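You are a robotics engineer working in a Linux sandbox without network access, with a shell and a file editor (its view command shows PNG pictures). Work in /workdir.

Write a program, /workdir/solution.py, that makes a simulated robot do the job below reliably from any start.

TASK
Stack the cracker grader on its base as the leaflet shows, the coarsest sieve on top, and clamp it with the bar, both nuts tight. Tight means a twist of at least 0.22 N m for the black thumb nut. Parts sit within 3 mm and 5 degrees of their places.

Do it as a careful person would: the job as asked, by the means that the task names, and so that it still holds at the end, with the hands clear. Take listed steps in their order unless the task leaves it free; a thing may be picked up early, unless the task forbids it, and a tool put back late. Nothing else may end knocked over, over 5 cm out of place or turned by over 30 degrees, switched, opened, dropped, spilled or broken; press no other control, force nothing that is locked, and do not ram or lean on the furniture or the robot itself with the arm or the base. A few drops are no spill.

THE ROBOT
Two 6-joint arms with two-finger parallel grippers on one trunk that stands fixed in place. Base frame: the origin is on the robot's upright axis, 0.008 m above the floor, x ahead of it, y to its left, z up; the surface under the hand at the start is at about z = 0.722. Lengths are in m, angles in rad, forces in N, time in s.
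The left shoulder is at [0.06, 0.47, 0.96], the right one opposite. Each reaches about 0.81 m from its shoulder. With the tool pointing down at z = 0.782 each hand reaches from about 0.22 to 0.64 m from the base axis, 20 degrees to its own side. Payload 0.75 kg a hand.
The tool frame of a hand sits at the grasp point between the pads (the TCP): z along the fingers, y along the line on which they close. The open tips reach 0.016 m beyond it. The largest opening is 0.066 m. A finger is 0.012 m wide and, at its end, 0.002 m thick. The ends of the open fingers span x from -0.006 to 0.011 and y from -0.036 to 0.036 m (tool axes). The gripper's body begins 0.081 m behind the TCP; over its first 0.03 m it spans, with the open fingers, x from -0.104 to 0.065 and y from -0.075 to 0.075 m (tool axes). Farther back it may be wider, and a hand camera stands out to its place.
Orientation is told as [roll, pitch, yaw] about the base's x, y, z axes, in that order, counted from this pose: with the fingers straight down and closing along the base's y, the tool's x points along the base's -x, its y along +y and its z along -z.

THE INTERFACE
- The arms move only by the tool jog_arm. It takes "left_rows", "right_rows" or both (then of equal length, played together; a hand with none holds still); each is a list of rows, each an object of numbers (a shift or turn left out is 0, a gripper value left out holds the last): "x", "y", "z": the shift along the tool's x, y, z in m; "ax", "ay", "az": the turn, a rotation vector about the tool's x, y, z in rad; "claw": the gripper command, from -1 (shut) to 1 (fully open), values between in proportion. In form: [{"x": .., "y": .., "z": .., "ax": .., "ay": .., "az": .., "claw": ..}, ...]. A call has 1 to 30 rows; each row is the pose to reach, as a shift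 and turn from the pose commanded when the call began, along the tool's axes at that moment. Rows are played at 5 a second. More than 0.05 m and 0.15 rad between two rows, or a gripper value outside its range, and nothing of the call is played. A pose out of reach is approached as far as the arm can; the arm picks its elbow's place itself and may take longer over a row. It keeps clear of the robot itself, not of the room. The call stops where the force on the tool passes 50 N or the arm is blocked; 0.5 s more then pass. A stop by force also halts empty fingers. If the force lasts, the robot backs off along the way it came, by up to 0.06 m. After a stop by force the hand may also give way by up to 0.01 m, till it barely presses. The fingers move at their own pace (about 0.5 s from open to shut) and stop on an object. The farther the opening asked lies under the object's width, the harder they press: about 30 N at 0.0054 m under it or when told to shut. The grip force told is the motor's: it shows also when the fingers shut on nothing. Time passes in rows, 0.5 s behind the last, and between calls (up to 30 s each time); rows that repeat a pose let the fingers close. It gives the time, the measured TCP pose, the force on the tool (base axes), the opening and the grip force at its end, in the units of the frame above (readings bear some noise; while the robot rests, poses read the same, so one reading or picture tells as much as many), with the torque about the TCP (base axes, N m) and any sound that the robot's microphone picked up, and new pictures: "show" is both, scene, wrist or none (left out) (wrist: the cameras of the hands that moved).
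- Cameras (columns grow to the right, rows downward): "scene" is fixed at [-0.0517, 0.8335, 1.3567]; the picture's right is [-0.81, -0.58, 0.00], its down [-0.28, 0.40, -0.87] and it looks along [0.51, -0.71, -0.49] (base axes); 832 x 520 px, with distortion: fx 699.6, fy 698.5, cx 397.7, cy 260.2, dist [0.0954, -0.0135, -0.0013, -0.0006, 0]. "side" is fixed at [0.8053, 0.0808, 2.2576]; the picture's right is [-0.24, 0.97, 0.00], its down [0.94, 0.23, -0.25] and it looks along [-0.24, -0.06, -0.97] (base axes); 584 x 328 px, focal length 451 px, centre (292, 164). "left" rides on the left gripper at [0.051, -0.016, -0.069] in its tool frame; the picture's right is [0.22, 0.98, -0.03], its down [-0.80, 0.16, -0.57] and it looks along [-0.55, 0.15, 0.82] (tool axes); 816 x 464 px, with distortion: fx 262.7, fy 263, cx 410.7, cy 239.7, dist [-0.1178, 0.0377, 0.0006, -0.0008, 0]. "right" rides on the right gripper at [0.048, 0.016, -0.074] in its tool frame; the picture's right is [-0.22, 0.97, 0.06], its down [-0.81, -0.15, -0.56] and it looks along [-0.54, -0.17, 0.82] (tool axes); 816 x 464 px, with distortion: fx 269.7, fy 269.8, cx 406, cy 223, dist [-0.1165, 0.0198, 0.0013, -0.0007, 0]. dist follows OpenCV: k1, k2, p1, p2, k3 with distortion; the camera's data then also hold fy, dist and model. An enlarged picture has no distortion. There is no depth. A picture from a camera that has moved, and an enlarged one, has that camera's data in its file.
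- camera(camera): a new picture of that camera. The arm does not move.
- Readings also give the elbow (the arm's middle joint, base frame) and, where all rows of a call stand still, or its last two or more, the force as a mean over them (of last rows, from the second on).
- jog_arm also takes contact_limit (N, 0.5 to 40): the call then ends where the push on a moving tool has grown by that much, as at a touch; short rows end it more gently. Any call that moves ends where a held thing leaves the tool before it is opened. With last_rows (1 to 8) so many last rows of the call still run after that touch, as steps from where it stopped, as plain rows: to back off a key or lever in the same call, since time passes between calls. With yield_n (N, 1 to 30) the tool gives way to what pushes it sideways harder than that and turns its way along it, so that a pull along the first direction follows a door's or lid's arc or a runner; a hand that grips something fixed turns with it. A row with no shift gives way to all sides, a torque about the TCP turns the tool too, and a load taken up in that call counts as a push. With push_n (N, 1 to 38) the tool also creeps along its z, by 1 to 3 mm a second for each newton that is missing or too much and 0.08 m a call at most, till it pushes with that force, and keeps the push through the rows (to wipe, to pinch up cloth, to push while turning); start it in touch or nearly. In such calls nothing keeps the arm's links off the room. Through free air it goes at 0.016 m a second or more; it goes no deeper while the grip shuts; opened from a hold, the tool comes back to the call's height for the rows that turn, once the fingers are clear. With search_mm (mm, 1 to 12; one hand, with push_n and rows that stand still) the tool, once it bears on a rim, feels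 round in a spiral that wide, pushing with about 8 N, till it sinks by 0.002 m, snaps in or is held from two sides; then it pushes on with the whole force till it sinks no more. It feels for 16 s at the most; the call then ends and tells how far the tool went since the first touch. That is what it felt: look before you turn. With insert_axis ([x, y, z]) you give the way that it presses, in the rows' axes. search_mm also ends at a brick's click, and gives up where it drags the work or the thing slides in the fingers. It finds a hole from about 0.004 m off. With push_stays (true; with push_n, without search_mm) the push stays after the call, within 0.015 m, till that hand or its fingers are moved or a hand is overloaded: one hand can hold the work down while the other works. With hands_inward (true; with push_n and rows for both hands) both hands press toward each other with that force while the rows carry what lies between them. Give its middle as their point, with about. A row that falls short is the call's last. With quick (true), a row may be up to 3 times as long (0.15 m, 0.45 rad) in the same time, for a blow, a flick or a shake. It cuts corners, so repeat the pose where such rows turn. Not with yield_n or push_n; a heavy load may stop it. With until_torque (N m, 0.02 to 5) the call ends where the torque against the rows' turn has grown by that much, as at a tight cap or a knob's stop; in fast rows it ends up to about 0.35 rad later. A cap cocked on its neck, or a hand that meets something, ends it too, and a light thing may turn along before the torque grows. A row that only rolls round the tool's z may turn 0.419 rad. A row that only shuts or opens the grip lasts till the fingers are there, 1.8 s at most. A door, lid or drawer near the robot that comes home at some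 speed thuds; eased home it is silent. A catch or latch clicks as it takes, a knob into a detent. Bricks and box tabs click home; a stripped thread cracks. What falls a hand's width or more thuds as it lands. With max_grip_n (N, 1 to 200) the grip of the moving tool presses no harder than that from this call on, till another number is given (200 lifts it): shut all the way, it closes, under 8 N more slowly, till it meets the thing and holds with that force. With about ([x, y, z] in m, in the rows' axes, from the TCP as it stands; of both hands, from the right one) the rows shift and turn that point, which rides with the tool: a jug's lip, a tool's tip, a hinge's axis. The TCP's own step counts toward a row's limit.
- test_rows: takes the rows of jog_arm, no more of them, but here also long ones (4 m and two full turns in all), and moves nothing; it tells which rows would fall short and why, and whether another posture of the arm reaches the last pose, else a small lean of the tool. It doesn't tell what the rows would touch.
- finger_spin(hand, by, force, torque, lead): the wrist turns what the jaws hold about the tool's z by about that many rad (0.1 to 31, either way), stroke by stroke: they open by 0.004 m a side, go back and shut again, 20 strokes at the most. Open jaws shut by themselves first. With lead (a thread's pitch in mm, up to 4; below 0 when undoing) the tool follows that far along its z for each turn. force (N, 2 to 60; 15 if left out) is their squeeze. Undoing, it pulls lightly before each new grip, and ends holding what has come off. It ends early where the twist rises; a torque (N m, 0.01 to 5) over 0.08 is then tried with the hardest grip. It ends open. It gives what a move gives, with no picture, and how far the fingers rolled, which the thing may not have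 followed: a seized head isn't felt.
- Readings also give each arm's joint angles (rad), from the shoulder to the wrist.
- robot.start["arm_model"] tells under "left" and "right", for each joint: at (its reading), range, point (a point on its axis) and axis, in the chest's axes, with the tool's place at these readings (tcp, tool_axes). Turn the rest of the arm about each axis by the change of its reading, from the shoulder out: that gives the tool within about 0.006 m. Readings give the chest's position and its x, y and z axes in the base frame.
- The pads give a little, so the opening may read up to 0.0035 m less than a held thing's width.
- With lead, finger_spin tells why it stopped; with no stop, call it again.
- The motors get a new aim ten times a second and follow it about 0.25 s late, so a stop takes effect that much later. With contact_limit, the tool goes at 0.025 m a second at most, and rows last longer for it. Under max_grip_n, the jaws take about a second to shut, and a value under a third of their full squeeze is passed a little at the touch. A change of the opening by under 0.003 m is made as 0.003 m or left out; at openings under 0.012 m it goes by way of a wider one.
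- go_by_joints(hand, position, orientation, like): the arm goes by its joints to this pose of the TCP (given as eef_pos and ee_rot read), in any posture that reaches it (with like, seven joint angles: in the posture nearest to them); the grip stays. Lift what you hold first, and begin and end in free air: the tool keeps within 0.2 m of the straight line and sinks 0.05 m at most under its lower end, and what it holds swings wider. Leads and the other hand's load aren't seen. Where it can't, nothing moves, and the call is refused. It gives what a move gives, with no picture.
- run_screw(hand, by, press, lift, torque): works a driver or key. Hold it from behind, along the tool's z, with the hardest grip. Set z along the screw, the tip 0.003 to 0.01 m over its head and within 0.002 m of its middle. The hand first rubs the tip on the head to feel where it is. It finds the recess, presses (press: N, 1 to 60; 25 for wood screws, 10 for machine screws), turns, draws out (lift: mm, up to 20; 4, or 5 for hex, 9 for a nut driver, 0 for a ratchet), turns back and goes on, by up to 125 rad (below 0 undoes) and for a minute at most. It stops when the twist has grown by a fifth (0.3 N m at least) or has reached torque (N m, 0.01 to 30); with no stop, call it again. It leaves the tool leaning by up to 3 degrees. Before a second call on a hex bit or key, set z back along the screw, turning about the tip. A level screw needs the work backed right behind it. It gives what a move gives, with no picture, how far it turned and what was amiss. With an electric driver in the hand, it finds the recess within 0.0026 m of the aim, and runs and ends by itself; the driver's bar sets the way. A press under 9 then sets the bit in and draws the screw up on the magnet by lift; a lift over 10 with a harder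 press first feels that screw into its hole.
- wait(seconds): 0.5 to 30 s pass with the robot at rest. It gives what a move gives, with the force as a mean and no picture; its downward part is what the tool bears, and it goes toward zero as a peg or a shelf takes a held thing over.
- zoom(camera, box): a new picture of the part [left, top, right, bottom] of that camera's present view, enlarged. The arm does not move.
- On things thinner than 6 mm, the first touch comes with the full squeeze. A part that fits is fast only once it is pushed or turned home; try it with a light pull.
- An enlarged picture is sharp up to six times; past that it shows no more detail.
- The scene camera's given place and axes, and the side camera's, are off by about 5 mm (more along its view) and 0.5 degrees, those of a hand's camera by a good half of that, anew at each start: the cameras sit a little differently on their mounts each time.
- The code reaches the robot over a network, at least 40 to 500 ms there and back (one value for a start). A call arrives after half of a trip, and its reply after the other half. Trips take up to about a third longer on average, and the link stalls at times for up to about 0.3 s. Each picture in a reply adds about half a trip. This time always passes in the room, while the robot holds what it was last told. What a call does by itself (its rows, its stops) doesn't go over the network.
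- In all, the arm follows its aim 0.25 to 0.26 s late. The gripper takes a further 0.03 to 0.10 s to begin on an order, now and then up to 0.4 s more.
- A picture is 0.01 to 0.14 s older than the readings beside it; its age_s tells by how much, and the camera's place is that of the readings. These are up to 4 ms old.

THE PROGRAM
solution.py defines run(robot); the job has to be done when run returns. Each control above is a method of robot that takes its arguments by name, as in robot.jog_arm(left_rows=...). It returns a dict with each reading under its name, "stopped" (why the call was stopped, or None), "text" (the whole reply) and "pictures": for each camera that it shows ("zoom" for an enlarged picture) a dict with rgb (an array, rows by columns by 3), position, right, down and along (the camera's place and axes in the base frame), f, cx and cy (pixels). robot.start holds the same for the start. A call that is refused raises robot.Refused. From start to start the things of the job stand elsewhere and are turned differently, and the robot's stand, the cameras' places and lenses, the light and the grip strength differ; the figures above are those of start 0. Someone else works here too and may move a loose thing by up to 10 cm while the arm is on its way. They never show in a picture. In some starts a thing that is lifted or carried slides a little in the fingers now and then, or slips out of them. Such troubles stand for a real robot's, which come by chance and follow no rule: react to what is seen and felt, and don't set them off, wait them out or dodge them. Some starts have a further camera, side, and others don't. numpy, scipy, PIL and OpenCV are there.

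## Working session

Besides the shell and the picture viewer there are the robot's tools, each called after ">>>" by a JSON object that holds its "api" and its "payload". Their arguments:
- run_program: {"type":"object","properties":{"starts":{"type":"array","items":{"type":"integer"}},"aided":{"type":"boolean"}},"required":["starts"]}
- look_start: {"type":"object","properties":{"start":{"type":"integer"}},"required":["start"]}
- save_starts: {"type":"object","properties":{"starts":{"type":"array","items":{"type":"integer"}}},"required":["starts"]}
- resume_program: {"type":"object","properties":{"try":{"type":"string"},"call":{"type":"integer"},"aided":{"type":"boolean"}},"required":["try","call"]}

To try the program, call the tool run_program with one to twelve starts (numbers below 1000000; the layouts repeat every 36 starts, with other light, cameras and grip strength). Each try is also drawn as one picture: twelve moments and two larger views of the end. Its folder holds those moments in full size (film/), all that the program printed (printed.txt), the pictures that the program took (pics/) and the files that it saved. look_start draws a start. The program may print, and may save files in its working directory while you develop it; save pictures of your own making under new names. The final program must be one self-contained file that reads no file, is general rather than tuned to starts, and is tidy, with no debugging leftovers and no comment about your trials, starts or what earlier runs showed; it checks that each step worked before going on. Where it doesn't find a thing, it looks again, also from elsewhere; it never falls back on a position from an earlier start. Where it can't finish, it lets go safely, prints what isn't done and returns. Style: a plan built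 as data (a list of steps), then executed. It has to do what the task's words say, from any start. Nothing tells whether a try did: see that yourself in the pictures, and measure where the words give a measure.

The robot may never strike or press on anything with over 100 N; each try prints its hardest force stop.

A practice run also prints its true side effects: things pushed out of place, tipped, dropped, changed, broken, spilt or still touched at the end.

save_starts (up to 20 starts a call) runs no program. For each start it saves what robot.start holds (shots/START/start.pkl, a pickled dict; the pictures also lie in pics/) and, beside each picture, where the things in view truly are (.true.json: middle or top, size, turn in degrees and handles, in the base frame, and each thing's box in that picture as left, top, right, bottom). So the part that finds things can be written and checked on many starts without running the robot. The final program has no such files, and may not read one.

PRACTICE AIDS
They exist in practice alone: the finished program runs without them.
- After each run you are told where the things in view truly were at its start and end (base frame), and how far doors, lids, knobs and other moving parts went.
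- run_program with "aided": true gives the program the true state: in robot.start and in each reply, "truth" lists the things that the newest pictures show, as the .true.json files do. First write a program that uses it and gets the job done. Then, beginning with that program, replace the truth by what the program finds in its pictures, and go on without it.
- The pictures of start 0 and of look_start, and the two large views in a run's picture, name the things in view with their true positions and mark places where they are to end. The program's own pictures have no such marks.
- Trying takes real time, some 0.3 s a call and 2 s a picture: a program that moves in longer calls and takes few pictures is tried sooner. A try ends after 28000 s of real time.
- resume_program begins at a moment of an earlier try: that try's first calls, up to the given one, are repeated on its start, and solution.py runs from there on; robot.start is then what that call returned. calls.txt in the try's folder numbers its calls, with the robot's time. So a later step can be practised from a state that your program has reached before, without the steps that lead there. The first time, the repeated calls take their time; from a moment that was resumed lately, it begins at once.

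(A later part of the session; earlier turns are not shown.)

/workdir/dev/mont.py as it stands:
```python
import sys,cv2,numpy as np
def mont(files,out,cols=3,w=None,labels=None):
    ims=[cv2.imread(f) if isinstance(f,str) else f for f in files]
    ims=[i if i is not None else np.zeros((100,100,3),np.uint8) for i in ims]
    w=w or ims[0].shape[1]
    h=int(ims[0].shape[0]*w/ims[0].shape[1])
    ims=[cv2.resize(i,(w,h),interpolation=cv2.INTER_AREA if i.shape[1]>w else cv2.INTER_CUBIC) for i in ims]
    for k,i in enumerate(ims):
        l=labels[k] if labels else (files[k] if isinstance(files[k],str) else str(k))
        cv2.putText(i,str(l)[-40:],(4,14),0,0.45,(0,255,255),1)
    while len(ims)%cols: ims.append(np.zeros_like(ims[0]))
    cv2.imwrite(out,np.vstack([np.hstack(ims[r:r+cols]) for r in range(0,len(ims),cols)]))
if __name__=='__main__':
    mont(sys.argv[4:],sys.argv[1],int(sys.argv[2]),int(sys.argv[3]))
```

View /workdir/dev/m1.png

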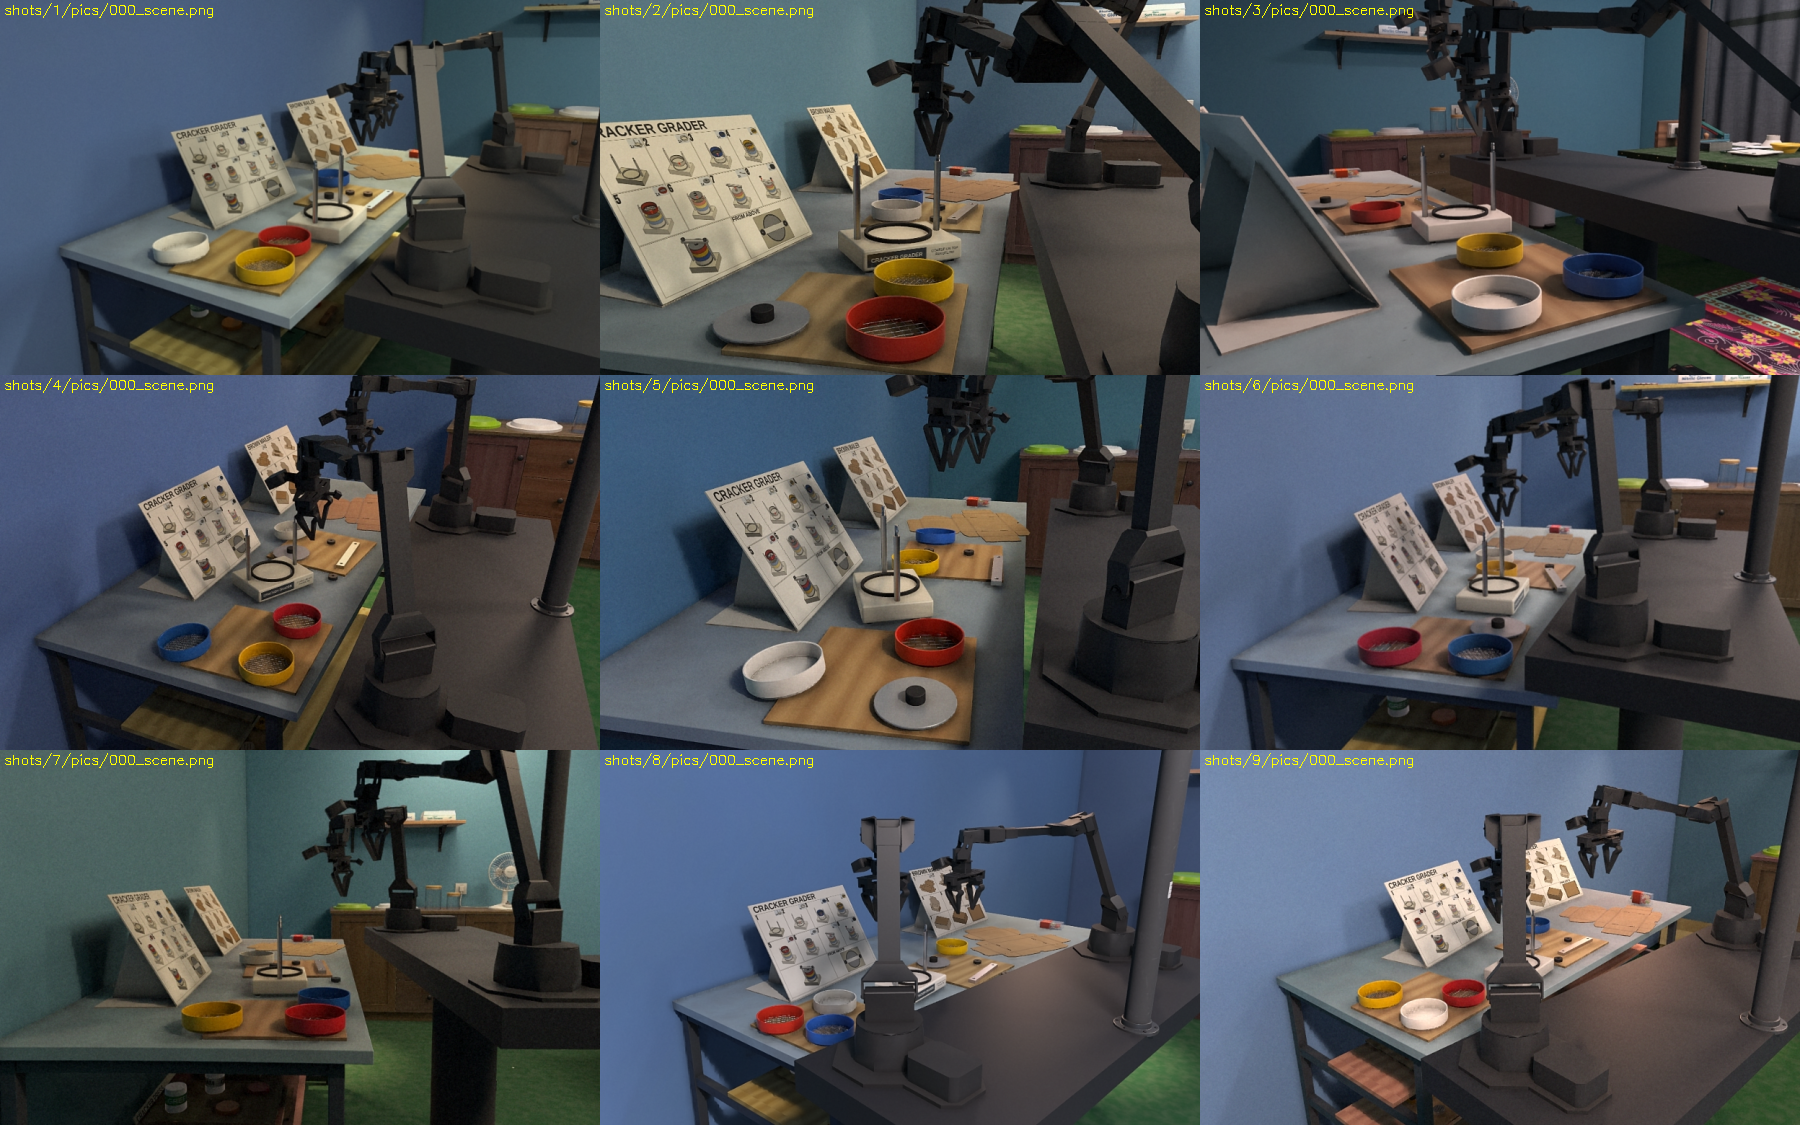

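View /workdir/dev/m2.png

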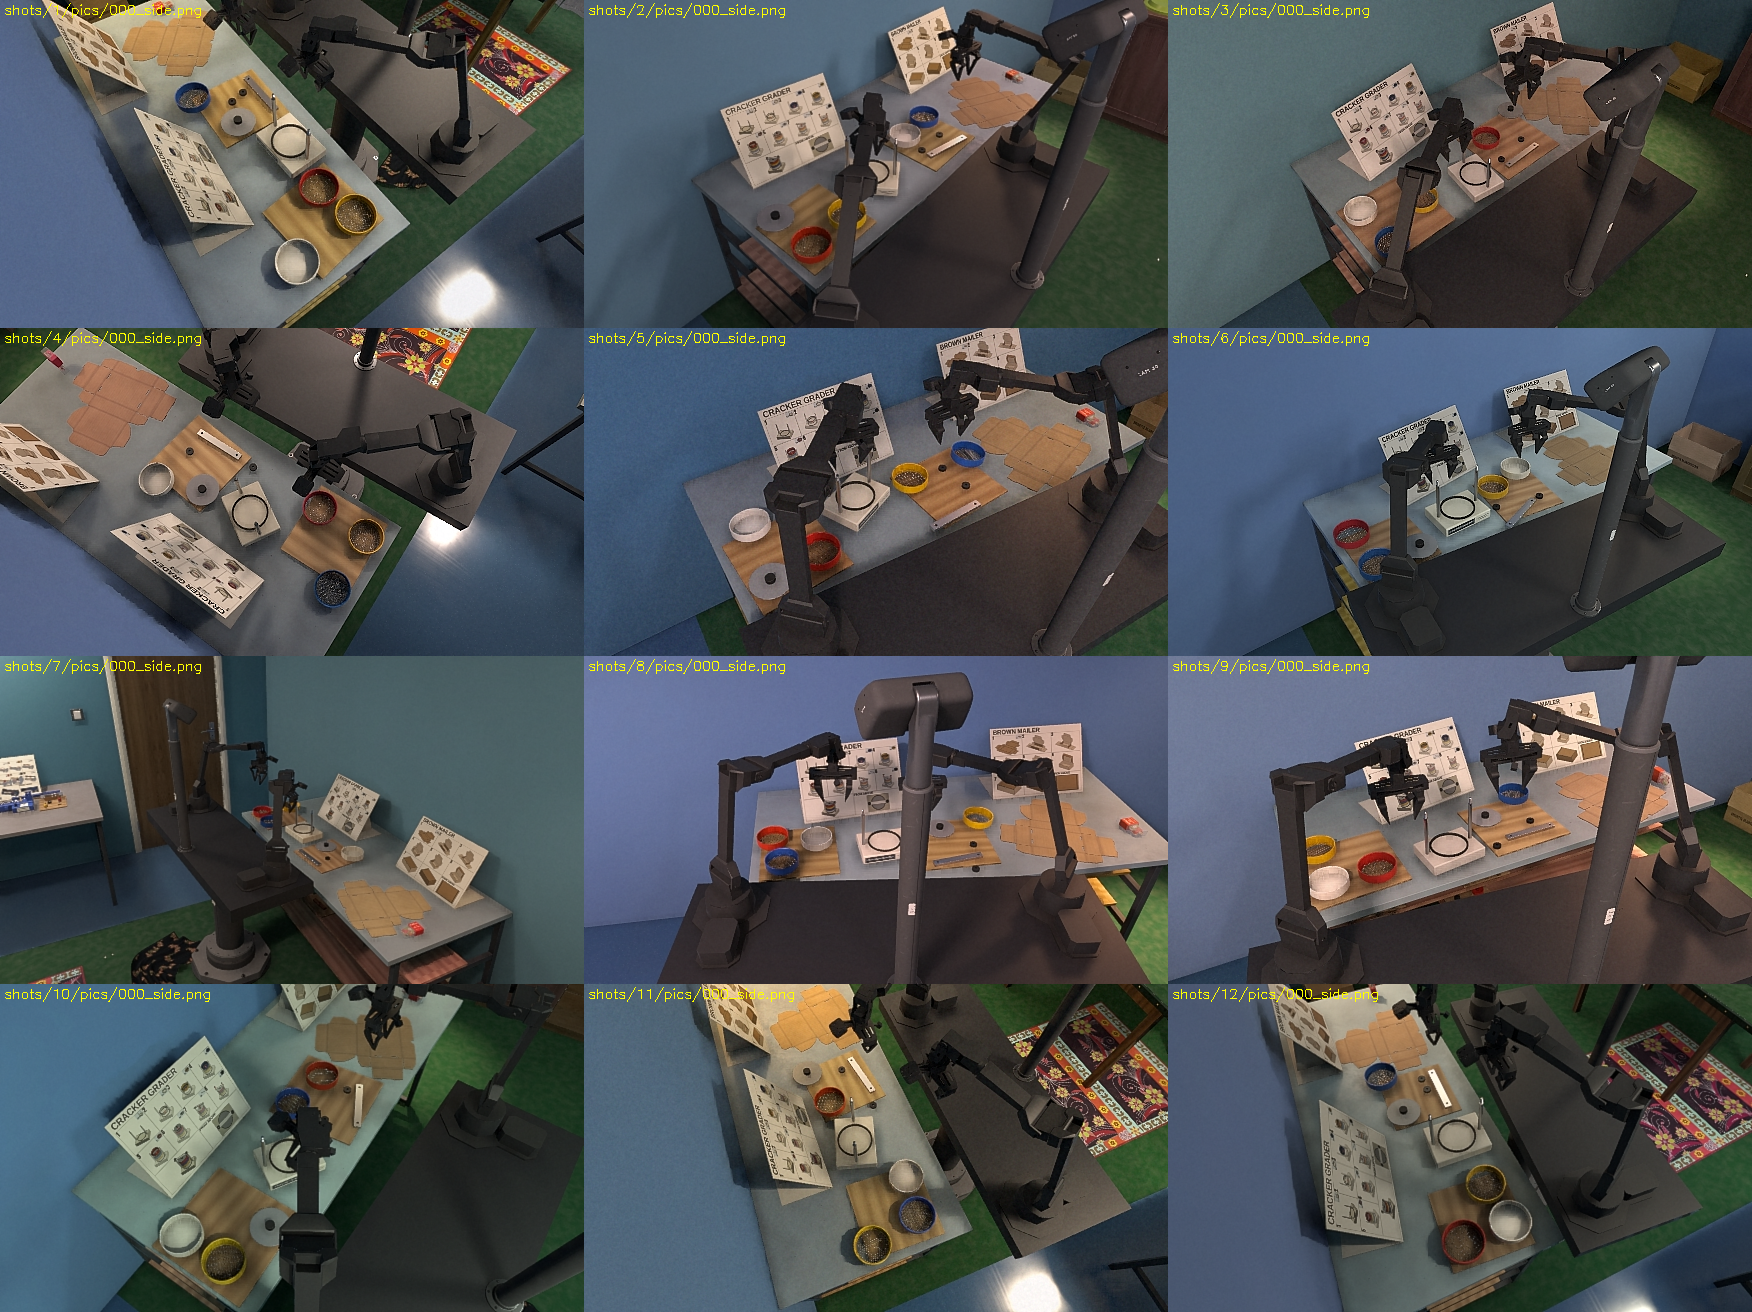

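```bash
cd /workdir; cat > dev/tab.py <<'E'
import json,glob,pickle
def truth(s):
    T={}
    for c in ['side','scene','left','right']:
        try: d=json.load(open(f'shots/{s}/pics/000_{c}.true.json'))
        except: continue
        for t in d['things']:
            T[(t['name'],tuple(t.get('centre',t.get('top',[]))))]=t
    return [T[k] for k in sorted(T)]
if __name__=='__main__':
  for s in range(36):
    T=truth(s)
    o=f'{s:2d} '
    for t in T:
        n=t['name']
        if 'size' not in t:
            if s<3: print(t)
            continue
        if 'board' in n: continue
        c=t['centre']
        o+=f" {n.split()[-2][:2]+n.split()[-1][:2]}({c[0]:.2f},{c[1]:.2f}"
        if 'ba' in n.split()[-1]: o+=f",{t['yaw']:.0f}"
        if t['tilt']: o+=f",T{t['tilt']}"
        o+=')'
    print(o)
  for s in range(36):
    T=truth(s)
    print(s,[(t['name'].split()[-1],[int(round(x*1000)) for x in t['size']],t['foot_top_z'][0]) for t in T if 'size' in t and t['name'] not in('fine sieve','medium sieve','coarse sieve','grader parts board')][1:])
E
python3 dev/tab.py | tr -d "'"
```

```text
 0  thnu(0.47,-0.21) thnu(0.51,-0.34) clba(0.42,-0.29,115) cosi(0.45,0.38) crpa(0.65,0.37) fisi(0.58,-0.21) grba(0.52,0.01,-88) grli(0.49,0.24) mesi(0.66,-0.34)
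{name: brown mailer front wall, centre: [0.399, -0.584, 0.735], moves: turns, axis: [0.64, 0.77, 0.0], pivot: [0.42, -0.601, 0.735], now: 0.0, shut_open: [90.0, 0.0], box: [117, 166, 248, 246]}
{name: brown mailer left front ear, centre: [0.478, -0.491, 0.735], handles: [[0.496, -0.476, 0.735]], moves: turns, axis: [0.77, -0.64, 0.0], pivot: [0.459, -0.511, 0.735], now: -0.0, shut_open: [90.0, 0.0], box: [243, 220, 280, 256]}
{name: brown mailer left inner wall, centre: [0.585, -0.499, 0.735], handles: [[0.596, -0.485, 0.735]], moves: turns, axis: [0.77, -0.64, 0.0], pivot: [0.568, -0.519, 0.735], now: 0.0, shut_open: [90.0, 0.0]}
{name: brown mailer left outer wall, centre: [0.547, -0.544, 0.735], moves: turns, axis: [0.77, -0.64, 0.0], pivot: [0.53, -0.565, 0.735], now: 0.0, shut_open: [90.0, 0.0], box: [239, 246, 278, 292]}
{name: brown mailer left wall top, centre: [0.566, -0.521, 0.735], moves: turns, axis: [0.77, -0.64, 0.0], pivot: [0.564, -0.524, 0.735], now: 0.0, shut_open: [90.0, 0.0], box: [273, 259, 280, 268]}
 1  thnu(0.44,-0.22) thnu(0.50,-0.21) clba(0.38,-0.18,89) cosi(0.47,0.29) crpa(0.68,0.44,T6) fisi(0.61,-0.31) grba(0.44,0.10,91) grli(0.53,-0.11) mesi(0.44,0.44)
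{name: brown mailer left front ear, centre: [0.284, -0.69, 0.739], handles: [[0.298, -0.672, 0.739]], moves: turns, axis: [0.89, -0.46, 0.0], pivot: [0.27, -0.713, 0.739], now: -0.0, shut_open: [90.0, 0.0], box: [208, 82, 252, 123]}
{name: brown mailer left inner wall, centre: [0.39, -0.674, 0.739], handles: [[0.398, -0.658, 0.739]], moves: turns, axis: [0.89, -0.46, 0.0], pivot: [0.378, -0.697, 0.739], now: 0.0, shut_open: [90.0, 0.0], box: [252, 125, 289, 190]}
{name: brown mailer left wall top, centre: [0.376, -0.7, 0.739], moves: turns, axis: [0.89, -0.46, 0.0], pivot: [0.375, -0.703, 0.739], now: 0.0, shut_open: [90.0, 0.0], box: [248, 125, 260, 188]}
 2  thnu(0.39,-0.36) thnu(0.39,-0.49) clba(0.32,-0.45,77) cosi(0.37,0.26) crpa(0.49,-0.38) fisi(0.50,-0.54) grba(0.43,-0.10,-146) grle(0.79,-0.02) grli(0.56,0.25) mesi(0.37,0.10)
 3  thnu(0.38,-0.25) thnu(0.41,-0.40) clba(0.34,-0.33,94) cosi(0.50,-0.28) crpa(0.50,0.33) fisi(0.32,0.31) grba(0.36,-0.10,-5) grle(0.76,0.03) grli(0.58,-0.50) mesi(0.41,0.12)
 4  thnu(0.35,-0.15) thnu(0.43,-0.39) clba(0.35,-0.31,89) cosi(0.36,0.15) crpa(0.59,-0.41,T7) fisi(0.58,0.33,T6) grba(0.51,-0.05,-122) grli(0.53,-0.25) mesi(0.36,0.34)
 5  thnu(0.38,-0.22) thnu(0.49,-0.20) clba(0.29,-0.11,-85) cosi(0.35,0.33) crpa(0.55,0.47,T7) fisi(0.50,-0.32,T7) grba(0.49,0.14,-61) grle(0.73,0.12) grli(0.33,0.48) mesi(0.49,-0.07)
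 6  thnu(0.37,-0.28) thnu(0.40,-0.08) clba(0.32,-0.15,-64) cosi(0.51,0.48) crpa(0.57,-0.30) fisi(0.32,0.46) grba(0.43,0.08,-84) grle(0.74,0.05) grli(0.34,0.28) mesi(0.51,-0.14)
 7  thnu(0.35,-0.10) thnu(0.46,-0.34) clba(0.38,-0.28,90) cosi(0.44,0.37) crpa(0.59,-0.38) fisi(0.41,0.21) grba(0.51,-0.02,90) grli(0.53,-0.22) mesi(0.65,0.34)
 8  thnu(0.32,-0.30) thnu(0.45,-0.32) clba(0.37,-0.25,-77) cosi(0.50,0.43) crpa(0.49,0.27) fisi(0.36,0.38) grba(0.45,0.01,-79) grle(0.76,0.14) grli(0.56,-0.21) mesi(0.61,-0.37)
 9  thnu(0.46,-0.12) thnu(0.57,-0.29) clba(0.51,-0.26,-83) cosi(0.47,0.27) crpa(0.44,0.42) fisi(0.74,-0.31) grba(0.48,0.04,104) grli(0.64,-0.15) mesi(0.62,0.44)
10  thnu(0.48,-0.26) thnu(0.49,-0.42) clba(0.42,-0.38,-61) cosi(0.60,-0.41) crpa(0.57,0.34) fisi(0.61,-0.24) grba(0.48,-0.05,-119) grli(0.39,0.16) mesi(0.43,0.32)
11  thnu(0.39,-0.14) thnu(0.45,-0.35) clba(0.38,-0.29,99) cosi(0.55,-0.20) crpa(0.39,0.21) fisi(0.41,0.35) grba(0.52,0.01,74) grli(0.59,-0.39) mesi(0.59,0.39)
12  thnu(0.41,-0.20) thnu(0.42,-0.26) clba(0.36,-0.19,93) cosi(0.47,0.45) crpa(0.31,0.43) fisi(0.58,-0.32) grba(0.37,0.08,3) grli(0.53,-0.12) mesi(0.34,0.29)
13  thnu(0.39,-0.29) thnu(0.42,-0.19) clba(0.33,-0.11,84) cosi(0.62,0.45) crpa(0.55,-0.34) fisi(0.50,0.26) grba(0.40,0.08,177) grli(0.42,0.46) mesi(0.52,-0.12)
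14  thnu(0.33,0.19) thnu(0.41,-0.01) clba(0.33,0.01,96) cosi(0.50,-0.04) crpa(0.51,0.69) fisi(0.51,0.11) grba(0.41,0.35,-173) grle(0.73,0.23) grli(0.32,0.54) mesi(0.29,0.69)
15  thnu(0.39,-0.17) thnu(0.41,-0.06) clba(0.30,0.04,-99,T4) cosi(0.37,0.38) crpa(0.48,0.54) fisi(0.56,-0.20) grba(0.50,0.20,10) grle(0.77,0.28) grli(0.51,-0.04) mesi(0.33,0.55)
16  thnu(0.35,-0.14) thnu(0.45,-0.37) clba(0.37,-0.30,-88) cosi(0.55,-0.26) crpa(0.60,-0.43) fisi(0.56,0.37) grba(0.52,-0.00,-99) grli(0.39,0.37) mesi(0.38,0.19)
17  thnu(0.43,-0.01) thnu(0.46,-0.20) clba(0.42,-0.12,83) cosi(0.58,-0.04) crpa(0.33,0.54) fisi(0.65,-0.20) grba(0.41,0.21,0) grli(0.39,0.38) mesi(0.47,0.58)
18  thnu(0.42,-0.13) thnu(0.44,-0.33) clba(0.37,-0.25,88) cosi(0.43,0.23) crpa(0.64,-0.20) fisi(0.60,0.38) grba(0.49,0.04,86) grli(0.59,-0.41) mesi(0.45,0.41)
19  thnu(0.38,-0.23) thnu(0.43,-0.03) clba(0.35,-0.17,-96) cosi(0.43,0.34) crpa(0.61,0.49) fisi(0.56,-0.14) grba(0.44,0.13,-29) grli(0.56,-0.33) mesi(0.42,0.50)
20  thnu(0.35,-0.17) thnu(0.44,-0.35) clba(0.38,-0.27,65) cosi(0.34,0.21) crpa(0.60,-0.40) fisi(0.54,-0.24) grba(0.52,-0.01,68) grli(0.33,0.37) mesi(0.51,0.36)
21  thnu(0.33,-0.20) thnu(0.33,-0.36) clba(0.27,-0.35,83) cosi(0.49,-0.41) crpa(0.36,0.21) fisi(0.36,0.37) grba(0.40,-0.03,-160) grle(0.71,-0.12) grli(0.48,-0.23) mesi(0.52,0.38)
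22  thnu(0.35,-0.25) thnu(0.47,-0.21) clba(0.31,-0.12,-111) cosi(0.51,0.46) crpa(0.45,-0.11) fisi(0.57,-0.31,T6) grba(0.37,0.07,-4) grle(0.76,0.18) grli(0.32,0.47) mesi(0.34,0.32)
23  thnu(0.39,-0.26) thnu(0.54,-0.25) clba(0.35,-0.14,72) cosi(0.39,0.33) crpa(0.51,-0.12) fisi(0.52,-0.33) grba(0.54,0.11,95) grli(0.59,0.46) mesi(0.40,0.50)
24  thnu(0.29,-0.03) thnu(0.37,-0.22) clba(0.33,-0.15,89) cosi(0.35,0.50) crpa(0.56,0.52) fisi(0.43,-0.09) grba(0.46,0.13,173) grle(0.73,0.03) grli(0.40,0.35) mesi(0.51,-0.24)
25  thnu(0.28,-0.38) thnu(0.37,-0.28) clba(0.27,-0.20,96) cosi(0.32,0.37) crpa(0.57,0.36,T6) fisi(0.47,-0.37) grba(0.46,0.00,101) grle(0.75,-0.08) grli(0.36,0.21) mesi(0.46,-0.19)
26  thnu(0.38,-0.41) thnu(0.39,-0.27) clba(0.32,-0.37,-92) cosi(0.57,-0.46) crpa(0.42,0.32) fisi(0.60,0.29) grba(0.43,-0.04,-85) grli(0.48,-0.27) mesi(0.36,0.20)
27  thnu(0.42,-0.36) thnu(0.44,-0.15) clba(0.36,-0.26,85) cosi(0.44,0.39) crpa(0.64,0.36) fisi(0.49,0.22) grba(0.54,0.00,-40) grli(0.55,-0.18) mesi(0.59,-0.40)
28  thnu(0.40,0.03) thnu(0.49,-0.26) clba(0.41,-0.18,90) cosi(0.38,0.49) crpa(0.62,-0.30) fisi(0.39,0.32) grba(0.51,0.15,-79) grli(0.57,0.50) mesi(0.61,-0.13)
29  thnu(0.39,-0.14) thnu(0.43,-0.31) clba(0.37,-0.26,98) cosi(0.57,-0.34) crpa(0.48,0.45) fisi(0.51,-0.14) grba(0.35,0.04,91) grle(0.72,0.21) grli(0.29,0.41) mesi(0.30,0.27)
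30  thnu(0.32,-0.03) thnu(0.42,-0.26) clba(0.35,-0.22,91) cosi(0.56,0.47) crpa(0.39,0.46) fisi(0.59,-0.31) grba(0.45,0.10,5) grli(0.47,-0.13) mesi(0.39,0.32)
31  thnu(0.42,-0.26) thnu(0.43,-0.12) clba(0.37,-0.20,88) cosi(0.32,0.29) crpa(0.54,-0.12) fisi(0.54,-0.35,T6) grba(0.42,0.10,-143) grli(0.48,0.52) mesi(0.30,0.43)
32  thnu(0.33,-0.09) thnu(0.35,-0.22) clba(0.27,-0.17,85) cosi(0.47,-0.30) crpa(0.43,-0.10) fisi(0.35,0.48) grba(0.40,0.11,169) grli(0.43,0.30) mesi(0.49,0.45)
33  thnu(0.40,-0.35) thnu(0.40,-0.18) clba(0.35,-0.27,91) cosi(0.51,-0.20) crpa(0.42,0.24) fisi(0.59,0.39) grba(0.41,0.03,89) grli(0.57,-0.41) mesi(0.40,0.39)
34  thnu(0.36,-0.24) thnu(0.36,-0.10) clba(0.26,-0.15,-86) cosi(0.46,0.54) crpa(0.27,0.52) fisi(0.30,0.35) grba(0.47,0.13,47) grli(0.53,-0.26) mesi(0.47,-0.10)
35  thnu(0.45,-0.31) thnu(0.59,0.01) clba(0.39,-0.21,97) cosi(0.42,0.29) crpa(0.61,-0.36) fisi(0.60,-0.14) grba(0.42,0.05,-90) grli(0.51,0.50) mesi(0.34,0.45)
0 [(nut, [28, 28, 12], 0.729), (bar, [189, 25, 11], 0.729), (pan, [118, 118, 33], 0.729), (base, [189, 142, 195], 0.721), (lid, [118, 118, 25], 0.729)]
1 [(nut, [32, 32, 14], 0.742), (bar, [213, 28, 13], 0.742), (pan, [133, 133, 37], 0.732), (base, [213, 160, 220], 0.733), (lid, [133, 133, 28], 0.742)]
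2 [(nut, [30, 30, 13], 0.746), (bar, [202, 26, 12], 0.746), (pan, [126, 126, 35], 0.746), (base, [202, 151, 208], 0.738), (leaflet, [420, 193, 265], 0.738), (lid, [126, 126, 26], 0.746)]
3 [(nut, [28, 28, 12], 0.732), (bar, [185, 24, 11], 0.732), (pan, [116, 116, 32], 0.732), (base, [185, 139, 191], 0.724), (leaflet, [420, 193, 265], 0.724), (lid, [115, 115, 24], 0.732)]
4 [(nut, [29, 29, 13], 0.737), (bar, [195, 25, 12], 0.737), (pan, [122, 122, 34], 0.726), (base, [195, 146, 201], 0.728), (lid, [121, 122, 25], 0.737)]
5 [(nut, [29, 29, 13], 0.739), (bar, [193, 25, 12], 0.739), (pan, [121, 121, 34], 0.729), (base, [193, 145, 200], 0.732), (leaflet, [420, 193, 265], 0.732), (lid, [120, 121, 25], 0.739)]
6 [(nut, [32, 32, 14], 0.731), (bar, [212, 28, 13], 0.731), (pan, [133, 133, 37], 0.731), (base, [212, 159, 219], 0.723), (leaflet, [420, 193, 265], 0.723), (lid, [132, 132, 28], 0.731)]
7 [(nut, [29, 29, 13], 0.732), (bar, [192, 25, 12], 0.732), (pan, [120, 120, 34], 0.732), (base, [192, 144, 198], 0.724), (lid, [120, 120, 25], 0.732)]
8 [(nut, [28, 28, 12], 0.739), (bar, [186, 24, 11], 0.739), (pan, [117, 117, 33], 0.739), (base, [186, 140, 192], 0.731), (leaflet, [420, 193, 265], 0.731), (lid, [116, 116, 24], 0.739)]
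9 [(nut, [28, 28, 12], 0.741), (bar, [188, 24, 11], 0.741), (pan, [118, 118, 33], 0.741), (base, [188, 141, 194], 0.732), (lid, [117, 117, 24], 0.741)]
10 [(nut, [29, 29, 13], 0.735), (bar, [193, 25, 12], 0.735), (pan, [121, 121, 34], 0.735), (base, [193, 145, 199], 0.727), (lid, [120, 120, 25], 0.735)]
11 [(nut, [30, 30, 13], 0.738), (bar, [202, 26, 12], 0.738), (pan, [126, 126, 35], 0.738), (base, [202, 152, 208], 0.73), (lid, [126, 126, 26], 0.738)]
12 [(nut, [32, 32, 14], 0.74), (bar, [214, 28, 13], 0.74), (pan, [134, 134, 37], 0.74), (base, [214, 160, 221], 0.732), (lid, [133, 133, 28], 0.74)]
13 [(nut, [29, 29, 12], 0.736), (bar, [191, 25, 11], 0.736), (pan, [120, 120, 33], 0.736), (base, [191, 143, 197], 0.729), (lid, [119, 119, 25], 0.736)]
14 [(nut, [30, 30, 13], 0.729), (bar, [203, 26, 12], 0.729), (pan, [127, 127, 36], 0.729), (base, [203, 153, 210], 0.721), (leaflet, [420, 193, 265], 0.721), (lid, [127, 127, 26], 0.729)]
15 [(nut, [32, 32, 14], 0.732), (bar, [212, 28, 13], 0.725), (pan, [133, 133, 37], 0.732), (base, [212, 159, 219], 0.724), (leaflet, [420, 193, 265], 0.724), (lid, [132, 132, 28], 0.732)]
16 [(nut, [30, 30, 13], 0.729), (bar, [198, 26, 12], 0.729), (pan, [124, 124, 35], 0.729), (base, [198, 149, 204], 0.721), (lid, [123, 124, 26], 0.729)]
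17 [(nut, [31, 31, 14], 0.744), (bar, [209, 27, 13], 0.744), (pan, [131, 131, 37], 0.744), (base, [209, 157, 216], 0.737), (lid, [130, 130, 27], 0.744)]
18 [(nut, [29, 29, 13], 0.74), (bar, [193, 25, 12], 0.74), (pan, [121, 121, 34], 0.74), (base, [193, 144, 199], 0.731), (lid, [120, 120, 25], 0.74)]
19 [(nut, [32, 32, 14], 0.745), (bar, [211, 27, 13], 0.745), (pan, [132, 132, 37], 0.745), (base, [211, 158, 218], 0.738), (lid, [131, 132, 27], 0.745)]
20 [(nut, [28, 28, 12], 0.737), (bar, [186, 24, 11], 0.737), (pan, [116, 116, 33], 0.737), (base, [186, 139, 192], 0.728), (lid, [116, 116, 24], 0.737)]
21 [(nut, [30, 30, 13], 0.737), (bar, [200, 26, 12], 0.737), (pan, [125, 125, 35], 0.737), (base, [200, 150, 207], 0.73), (leaflet, [420, 193, 265], 0.73), (lid, [125, 125, 26], 0.737)]
22 [(nut, [30, 30, 13], 0.733), (bar, [203, 26, 12], 0.733), (pan, [127, 127, 35], 0.733), (base, [203, 152, 209], 0.725), (leaflet, [420, 193, 265], 0.725), (lid, [126, 127, 26], 0.733)]
23 [(nut, [31, 31, 13], 0.736), (bar, [206, 27, 12], 0.736), (pan, [129, 129, 36], 0.736), (base, [206, 155, 213], 0.729), (lid, [128, 129, 27], 0.736)]
24 [(nut, [30, 30, 13], 0.745), (bar, [199, 26, 12], 0.745), (pan, [125, 125, 35], 0.745), (base, [199, 149, 206], 0.737), (leaflet, [420, 193, 265], 0.737), (lid, [124, 124, 26], 0.745)]
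25 [(nut, [31, 31, 13], 0.736), (bar, [206, 27, 12], 0.736), (pan, [129, 129, 36], 0.726), (base, [206, 154, 212], 0.728), (leaflet, [420, 193, 265], 0.728), (lid, [128, 129, 27], 0.736)]
26 [(nut, [28, 28, 12], 0.741), (bar, [188, 24, 11], 0.741), (pan, [118, 118, 33], 0.741), (base, [188, 141, 194], 0.733), (lid, [117, 117, 24], 0.741)]
27 [(nut, [28, 28, 12], 0.731), (bar, [185, 24, 11], 0.731), (pan, [116, 116, 32], 0.731), (base, [185, 139, 191], 0.723), (lid, [115, 116, 24], 0.731)]
28 [(nut, [29, 29, 13], 0.736), (bar, [196, 26, 12], 0.736), (pan, [123, 123, 34], 0.736), (base, [196, 147, 203], 0.728), (lid, [122, 123, 26], 0.736)]
29 [(nut, [30, 30, 13], 0.741), (bar, [202, 26, 12], 0.741), (pan, [126, 126, 35], 0.741), (base, [202, 151, 208], 0.733), (leaflet, [420, 193, 265], 0.733), (lid, [125, 126, 26], 0.741)]
30 [(nut, [29, 29, 13], 0.74), (bar, [193, 25, 12], 0.74), (pan, [121, 121, 34], 0.74), (base, [193, 145, 199], 0.732), (lid, [120, 120, 25], 0.74)]
31 [(nut, [28, 28, 12], 0.73), (bar, [186, 24, 11], 0.73), (pan, [117, 117, 33], 0.73), (base, [186, 140, 192], 0.722), (lid, [116, 116, 24], 0.73)]
32 [(nut, [30, 30, 13], 0.73), (bar, [198, 26, 12], 0.73), (pan, [124, 124, 35], 0.73), (base, [198, 148, 204], 0.722), (lid, [123, 123, 26], 0.73)]
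33 [(nut, [32, 32, 14], 0.737), (bar, [215, 28, 13], 0.737), (pan, [135, 135, 38], 0.737), (base, [215, 161, 222], 0.729), (lid, [134, 134, 28], 0.737)]
34 [(nut, [31, 31, 13], 0.743), (bar, [204, 26, 12], 0.743), (pan, [128, 128, 36], 0.743), (base, [204, 153, 210], 0.735), (lid, [127, 127, 26], 0.743)]
35 [(nut, [30, 30, 13], 0.731), (bar, [199, 26, 12], 0.739), (pan, [125, 125, 35], 0.739), (base, [199, 149, 205], 0.731), (lid, [124, 124, 26], 0.739)]
```

```bash
cd /workdir; cat > solution.py <<'E'
import numpy as np, pickle, os, sys
from scipy.spatial.transform import Rotation as Rot
R0=np.diag([-1.,1,-1])
def rpy2R(r): return Rot.from_euler('xyz',r).as_matrix()@R0
def run(robot):
    print(os.getcwd(), os.listdir('.'), __file__ if '__file__' in globals() else None)
    st={'r':robot.start}
    def pose(h): return np.array(st['r'][h+'_eef_pos']), rpy2R(st['r'][h+'_ee_rot'])
    cmd={h:pose(h) for h in('left','right')}
    def move(h,p,rpy,**kw):
        p0,Ra=cmd[h]; Rb=rpy2R(rpy)
        d=Ra.T@(np.array(p)-p0); w=Rot.from_matrix(Ra.T@Rb).as_rotvec()
        n=int(max(np.linalg.norm(d)/0.03,np.linalg.norm(w)/0.12))+1
        rows=[dict(zip(['x','y','z','ax','ay','az'],map(float,np.r_[d,w]*(i+1)/n))) for i in range(n)]
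        r=robot.jog_arm(**{h+'_rows':rows},**kw); st['r']=r; cmd[h]=(np.array(p),Rb)
        print('move',h,p,rpy,'->',r[h+'_eef_pos'],r[h+'_ee_rot'],r['stopped'],r['time'],r[h+'_force'])
        return r
    z=robot.zoom(camera='scene',box=[160,60,400,290]); print(z['text'], z.keys(), {k:v for k,v in z['pictures']['zoom'].items() if k!='rgb'}, z['pictures']['zoom']['rgb'].shape)
    robot.zoom(camera='scene',box=[330,165,480,340])
    robot.zoom(camera='scene',box=[220,330,380,480])
    r=move('right',[0.47,-0.28,0.92],[0,0.3,0],show='wrist'); print(r['text'], r.keys())
    r=move('right',[0.466,-0.213,0.80],[0,0.0,0],show='wrist')
    z=robot.zoom(camera='right',box=[300,80,500,280]); print(z['text'], {k:v for k,v in z['pictures']['zoom'].items() if k!='rgb'}, z['pictures']['zoom']['rgb'].shape)
    z=robot.zoom(camera='right',box=[0,0,816,464]); print(z['text'], {k:v for k,v in z['pictures']['zoom'].items() if k!='rgb'}, z['pictures']['zoom']['rgb'].shape)
    r=move('right',[0.40,-0.3,1.0],[0,0.0,0])
    r=move('left',[0.50,0.02,1.0],[0,0.3,0],show='wrist')
    robot.zoom(camera='left',box=[250,100,550,400])
    r=move('left',[0.62,0.0,1.0],[0,-0.4,0],show='wrist')
    robot.zoom(camera='left',box=[250,60,550,360])
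    print(r['truth'])
E
```

```text
(no output)
```

>>> {"api": "run_program", "payload": {"starts": [0], "aided": true}}

```text
start 0: the program ran to its end; ended at 11 s after 12 calls; force stops 0; side effects: none; picture: runs/003_start0/film.png
truly, at the start (base frame, m): grader base middle [0.515, 0.011, 0.819], turned -88.0 degrees; crumb pan middle [0.645, 0.369, 0.746], turned 26.0 degrees; medium sieve middle [0.663, -0.345, 0.746], turned -64.0 degrees; fine sieve middle [0.576, -0.206, 0.746], turned 24.0 degrees; coarse sieve middle [0.446, 0.375, 0.746], turned -43.0 degrees; grader lid middle [0.492, 0.241, 0.742], turned 132.0 degrees; clamp bar middle [0.423, -0.293, 0.735], turned 115.0 degrees; black thumb nut middle [0.466, -0.213, 0.735], turned 38.0 degrees; black thumb nut middle [0.509, -0.338, 0.735], turned -80.0 degrees; grader parts board middle [0.531, -0.286, 0.725], turned -79.0 degrees
truly, at the end (base frame, m): grader base middle [0.515, 0.011, 0.819], turned -88.0 degrees; crumb pan middle [0.645, 0.369, 0.746], turned 26.0 degrees; medium sieve middle [0.663, -0.345, 0.746], turned -64.0 degrees; fine sieve middle [0.576, -0.206, 0.746], turned 24.0 degrees; coarse sieve middle [0.446, 0.375, 0.746], turned -43.0 degrees; grader lid middle [0.492, 0.241, 0.742], turned 132.0 degrees; clamp bar middle [0.423, -0.293, 0.735], turned 115.0 degrees; black thumb nut middle [0.466, -0.213, 0.735], turned 38.0 degrees; black thumb nut middle [0.509, -0.338, 0.735], turned -80.0 degrees; grader parts board middle [0.531, -0.286, 0.725], turned -79.0 degrees; brown mailer left inner wall middle [0.518, -0.531, 0.723], turned to 0.0 degrees (shut 90.0, open 0.0); brown mailer left front ear middle [0.423, -0.58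, 0.723], turned to -0.0 degrees (shut 90.0, open 0.0); brown mailer left wall top middle [0.514, -0.56, 0.723], turned to 0.0 degrees (shut 90.0, open 0.0); brown mailer left outer wall middle [0.51, -0.589, 0.723], turned to 0.0 degrees (shut 90.0, open 0.0); grader parts board middle [0.544, 0.318, 0.725], turned -90.0 degrees; brown mailer left back ear middle [0.595, -0.604, 0.723], turned to 0.0 degrees (shut 90.0, open 0.0)
truly, parts that move: brown mailer left inner wall turns from 90 (shut) to 0 (open) degrees: 0 at the start, 0 to 0 on the way, 0 at the end; brown mailer left wall top turns from 90 (shut) to 0 (open) degrees: 0 at the start, 0 to 0 on the way, 0 at the end; brown mailer left front ear turns from 90 (shut) to 0 (open) degrees: -0 at the start, -0 to -0 on the way, -0 at the end; brown mailer left outer wall turns from 90 (shut) to 0 (open) degrees: 0 at the start, 0 to 0 on the way, 0 at the end; brown mailer left back ear turns from 90 (shut) to 0 (open) degrees: 0 at the start, 0 to 0 on the way, 0 at the end
entre': [0.645, 0.369, 0.746], 'size': [0.118, 0.118, 0.033], 'yaw': 26.0, 'tilt': 0, 'foot_top_z': [0.729, 0.762]}, {'name': 'medium sieve', 'centre': [0.663, -0.345, 0.746], 'size': [0.118, 0.118, 0.033], 'yaw': -64.0, 'tilt': 0, 'foot_top_z': [0.729, 0.762]}, {'name': 'fine sieve', 'centre': [0.576, -0.206, 0.746], 'size': [0.118, 0.118, 0.033], 'yaw': 24.0, 'tilt': 0, 'foot_top_z': [0.729, 0.762]}, {'name': 'coarse sieve', 'centre': [0.446, 0.375, 0.746], 'size': [0.118, 0.118, 0.033], 'yaw': -43.0, 'tilt': 0, 'foot_top_z': [0.729, 0.762]}, {'name': 'grader lid', 'centre': [0.492, 0.241, 0.742], 'size': [0.118, 0.118, 0.025], 'yaw': 132.0, 'tilt': 0, 'foot_top_z': [0.729, 0.754]}, {'name': 'clamp bar', 'centre': [0.423, -0.293, 0.735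], 'size': [0.189, 0.025, 0.011], 'yaw': 115.0, 'tilt': 0, 'foot_top_z': [0.729, 0.741]}, {'name': 'black thumb nut', 'centre': [0.466, -0.213, 0.735], 'size': [0.028, 0.028, 0.012], 'yaw': 38.0, 'tilt': 0, 'foot_top_z': [0.729, 0.742]}, {'name': 'black thumb nut', 'centre': [0.509, -0.338, 0.735], 'size': [0.028, 0.028, 0.012], 'yaw': -80.0, 'tilt': 0, 'foot_top_z': [0.729, 0.742]}, {'name': 'grader parts board', 'centre': [0.531, -0.286, 0.725], 'size': [0.29, 0.29, 0.008], 'yaw': -79.0, 'tilt': 0, 'foot_top_z': [0.721, 0.729]}, {'name': 'brown mailer left inner wall', 'centre': [0.518, -0.531, 0.723], 'handles': [[0.52, -0.513, 0.723]], 'moves': 'turns', 'axis': [0.99, -0.14, 0.0], 'pivot': [0.514, -0.556, 0.723], 'now': 0.0, 'shut_open': [90.0, 0.0]}, {'name': 'brown mailer left front ear', 'centre': [0.423, -0.58, 0.723], 'handles': [[0.43, -0.559, 0.723]], 'moves': 'turns', 'axis': [0.99, -0.14, 0.0], 'pivot': [0.418, -0.607, 0.723], 'now': -0.0, 'shut_open': [90.0, 0.0]}, {'name': 'brown mailer left wall top', 'centre': [0.514, -0.56, 0.723], 'moves': 'turns', 'axis': [0.99, -0.14, 0.0], 'pivot': [0.513, -0.563, 0.723], 'now': 0.0, 'shut_open': [90.0, 0.0]}, {'name': 'brown mailer left outer wall', 'centre': [0.51, -0.589, 0.723], 'moves': 'turns', 'axis': [0.99, -0.14, 0.0], 'pivot': [0.506, -0.616, 0.723], 'now': 0.0, 'shut_open': [90.0, 0.0]}, {'name': 'grader parts board', 'centre': [0.544, 0.318, 0.725], 'size': [0.29, 0.29, 0.008], 'yaw': -90.0, 'tilt': 0, 'foot_top_z': [0.721, 0.729]}, {'name': 'brown mailer left back ear', 'centre': [0.595, -0.604, 0.723], 'handles': [[0.594, -0.581, 0.723]], 'moves': 'turns', 'axis': [0.99, -0.14, 0.0], 'pivot': [0.593, -0.631, 0.723], 'now': 0.0, 'shut_open': [90.0, 0.0]}]
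```

```bash
cd /workdir; ls -R runs/003_start0; cut -c1-900 runs/003_start0/printed.txt | head -50; cat runs/003_start0/calls.txt | cut -c1-200
```

```text
runs/003_start0:
calls.txt
film
film.png
pics
printed.txt
solution.py

runs/003_start0/film:
00_0s.png
01_0s.png
02_5s.png
03_5s.png
04_5s.png
05_5s.png
06_10s.png
07_10s.png
08_10s.png
09_10s.png
10_11s.png
11_11s.png

runs/003_start0/pics:
000_left.json
000_left.png
000_right.json
000_right.png
000_scene.json
000_scene.png
000_side.json
000_side.png
001_zoom.json
001_zoom.png
002_zoom.json
002_zoom.png
003_zoom.json
003_zoom.png
004_right.json
004_right.png
005_right.json
005_right.png
006_zoom.json
006_zoom.png
007_zoom.json
007_zoom.png
010_left.json
010_left.png
011_zoom.json
011_zoom.png
012_left.json
012_left.png
014_zoom.json
014_zoom.png
/workdir/runs/003_start0 ['.link', 'solution.py', 'printed.txt', 'pics'] solution.py
2.27 times; it has an f, cx and cy of its own dict_keys(['stopped', 'text', '2.27 times; it has an f, cx and cy of its own', 'truth', 'pictures']) {'position': array([-0.0517,  0.8335,  1.3567]), 'right': array([-0.8139, -0.5811,  0.    ]), 'down': array([-0.2842,  0.398 , -0.8723]), 'along': array([ 0.5068, -0.7099, -0.4891]), 'f': 1586.4, 'cx': 679.8, 'cy': 450.6, 'age_s': 0.062} (518, 832, 3)
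move right [0.47, -0.28, 0.92] [0, 0.3, 0] -> [0.4693, -0.2791, 0.9226] [0.009, 0.295, 0.004] None 3.2 [-15.9, -6.5, -2.4]
time: 3.2
left_eef_pos: [0.2861, 0.0485, 1.0476]
left_ee_rot: [0.014, 0.007, -0.002]
left_force: [7.5, -13.5, 7.7]
left_torque: [0.25, 0.24, -0.04]
left_grip_width: 0.066
left_gripper_force: 0.0
left_joint angles: [1.079, 0.452, 0.0, 0.974, 0.0, 1.731, 1.077]
left_elbow: [0.147, 0.3069, 1.2039]
right_eef_pos: [0.4693, -0.2791, 0.9226]
right_ee_rot: [0.009, 0.295, 0.004]
right_force: [-15.9, -6.5, -2.4]
right_torque: [0.21, -0.37, -0.06]
right_grip_width: 0.066
right_gripper_force: 0.0
right_joint angles: [0.384, 0.569, 0.0, 1.225, 0.117, 1.618, 0.372]
right_elbow: [0.2559, -0.39, 1.1809]
right joints allow a turn about the tool's z of: [2.618, -3.316]
chest position: [-0.0001, -0.0, 0.9602]
chest axes: [[1.0, 0.0, 0.0], [0.0, 1.0, 0.0], [0.0, 0.0, 1.0]] dict_keys(['stopped', 'text', 'time', 'left_eef_pos', 'left_ee_rot', 'left_force', 'left_torque', 'left_grip_width', 'left_gripper_force', 'left_joint angles', 'left_elbow', 'right_eef_pos', 'right_ee_rot', 'right_force', 'right_torque', 'right_grip_width', 'right_gripper_force', 'right_joint angles', 'right_elbow', "right joints allow a turn about the tool's z of", 'chest position', 'chest axes', 'truth', 'pictures'])
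move right [0.466, -0.213, 0.8] [0, 0.0, 0] -> [0.4681, -0.2115, 0.808] [0.011, 0.0, -0.003] None 4.8 [2.8, 1.1, 5.1]
2.19 times; it has an f, cx and cy of its own {'position': array([ 0.4224, -0.1947,  0.8808]), 'right': array([ 0.2213,  0.9742, -0.0447]), 'down': array([ 0.8103, -0.1581,  0.5643]), 'along': array([ 0.5427, -0.1611, -0.8243]), 'f': 591.4, 'cx': 421.9, 'cy': 331.3, 'age_s': 0.042} (459, 816, 3)
0.83 times; it has an f, cx and cy of its own {'position': array([ 0.4221, -0.1948,  0.8802]), 'right': array([ 0.2211,  0.9742, -0.0455]), 'down': array([ 0.8106, -0.1577,  0.5639]), 'along': array([ 0.5422, -0.1616, -0.8245]), 'f': 224.2, 'cx': 404.4, 'cy': 223.1, 'age_s': 0.022} (459, 816, 3)
move right [0.4, -0.3, 1.0] [0, 0.0, 0] -> [0.4002, -0.2981, 0.9889] [-0.003, 0.026, -0.002] None 7.5 [2.8, 1.7, -6.3]
move left [0.5, 0.02, 1.0] [0, 0.3, 0] -> [0.3638, 0.0386, 1.0332] [0.0, 0.113, -0.001] None 9.2 [-8.1, 8.2, -2.7]
move left [0.62, 0.0, 1.0] [0, -0.4, 0] -> [0.3846, 0.0375, 1.0314] [0.0, 0.009, 0.002] None 10.4 [1.1, -0.2, 0.7]
[{'name': 'grader base', 'centre': [0.515, 0.011, 0.819], 'size': [0.189, 0.142, 0.195], 'yaw': -88.0, 'tilt': 0, 'foot_top_z': [0.721, 0.917]}, {'name': 'crumb pan', 'centre': [0.645, 0.369, 0.746], 'size': [0.118, 0.118, 0.033], 'yaw': 26.0, 'tilt': 0, 'foot_top_z': [0.729, 0.762]}, {'name': 'medium sieve', 'centre': [0.663, -0.345, 0.746], 'size': [0.118, 0.118, 0.033], 'yaw': -64.0, 'tilt': 0, 'foot_top_z': [0.729, 0.762]}, {'name': 'fine sieve', 'centre': [0.576, -0.206, 0.746], 'size': [0.118, 0.118, 0.033], 'yaw': 24.0, 'tilt': 0, 'foot_top_z': [0.729, 0.762]}, {'name': 'coarse sieve', 'centre': [0.446, 0.375, 0.746], 'size': [0.118, 0.118, 0.033], 'yaw': -43.0, 'tilt': 0, 'foot_top_z': [0.729, 0.762]}, {'name': 'grader lid',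 'centre': [0.492, 0.241, 0.742], 'size': [0.118, 0.118, 0.025], 'yaw': 132.0, 'tilt': 0, 'foot_top_z': [0.729, 0.754]}, {'name': 'clamp bar', 'centre': [0.42
1 0.1 s zoom
2 0.3 s zoom
3 0.5 s zoom
4 3.2 s jog_arm
5 4.8 s jog_arm
6 5.0 s zoom
7 5.2 s zoom
8 7.5 s jog_arm
9 9.2 s jog_arm
10 9.3 s zoom
11 10.4 s jog_arm
12 10.7 s zoom
```

```bash
cd /workdir; P=runs/003_start0/pics; python3 dev/mont.py dev/m1.png 2 830 $P/001_zoom.png $P/002_zoom.png $P/003_zoom.png $P/004_right.png $P/005_right.png $P/006_zoom.png
```

```text
(no output)
```

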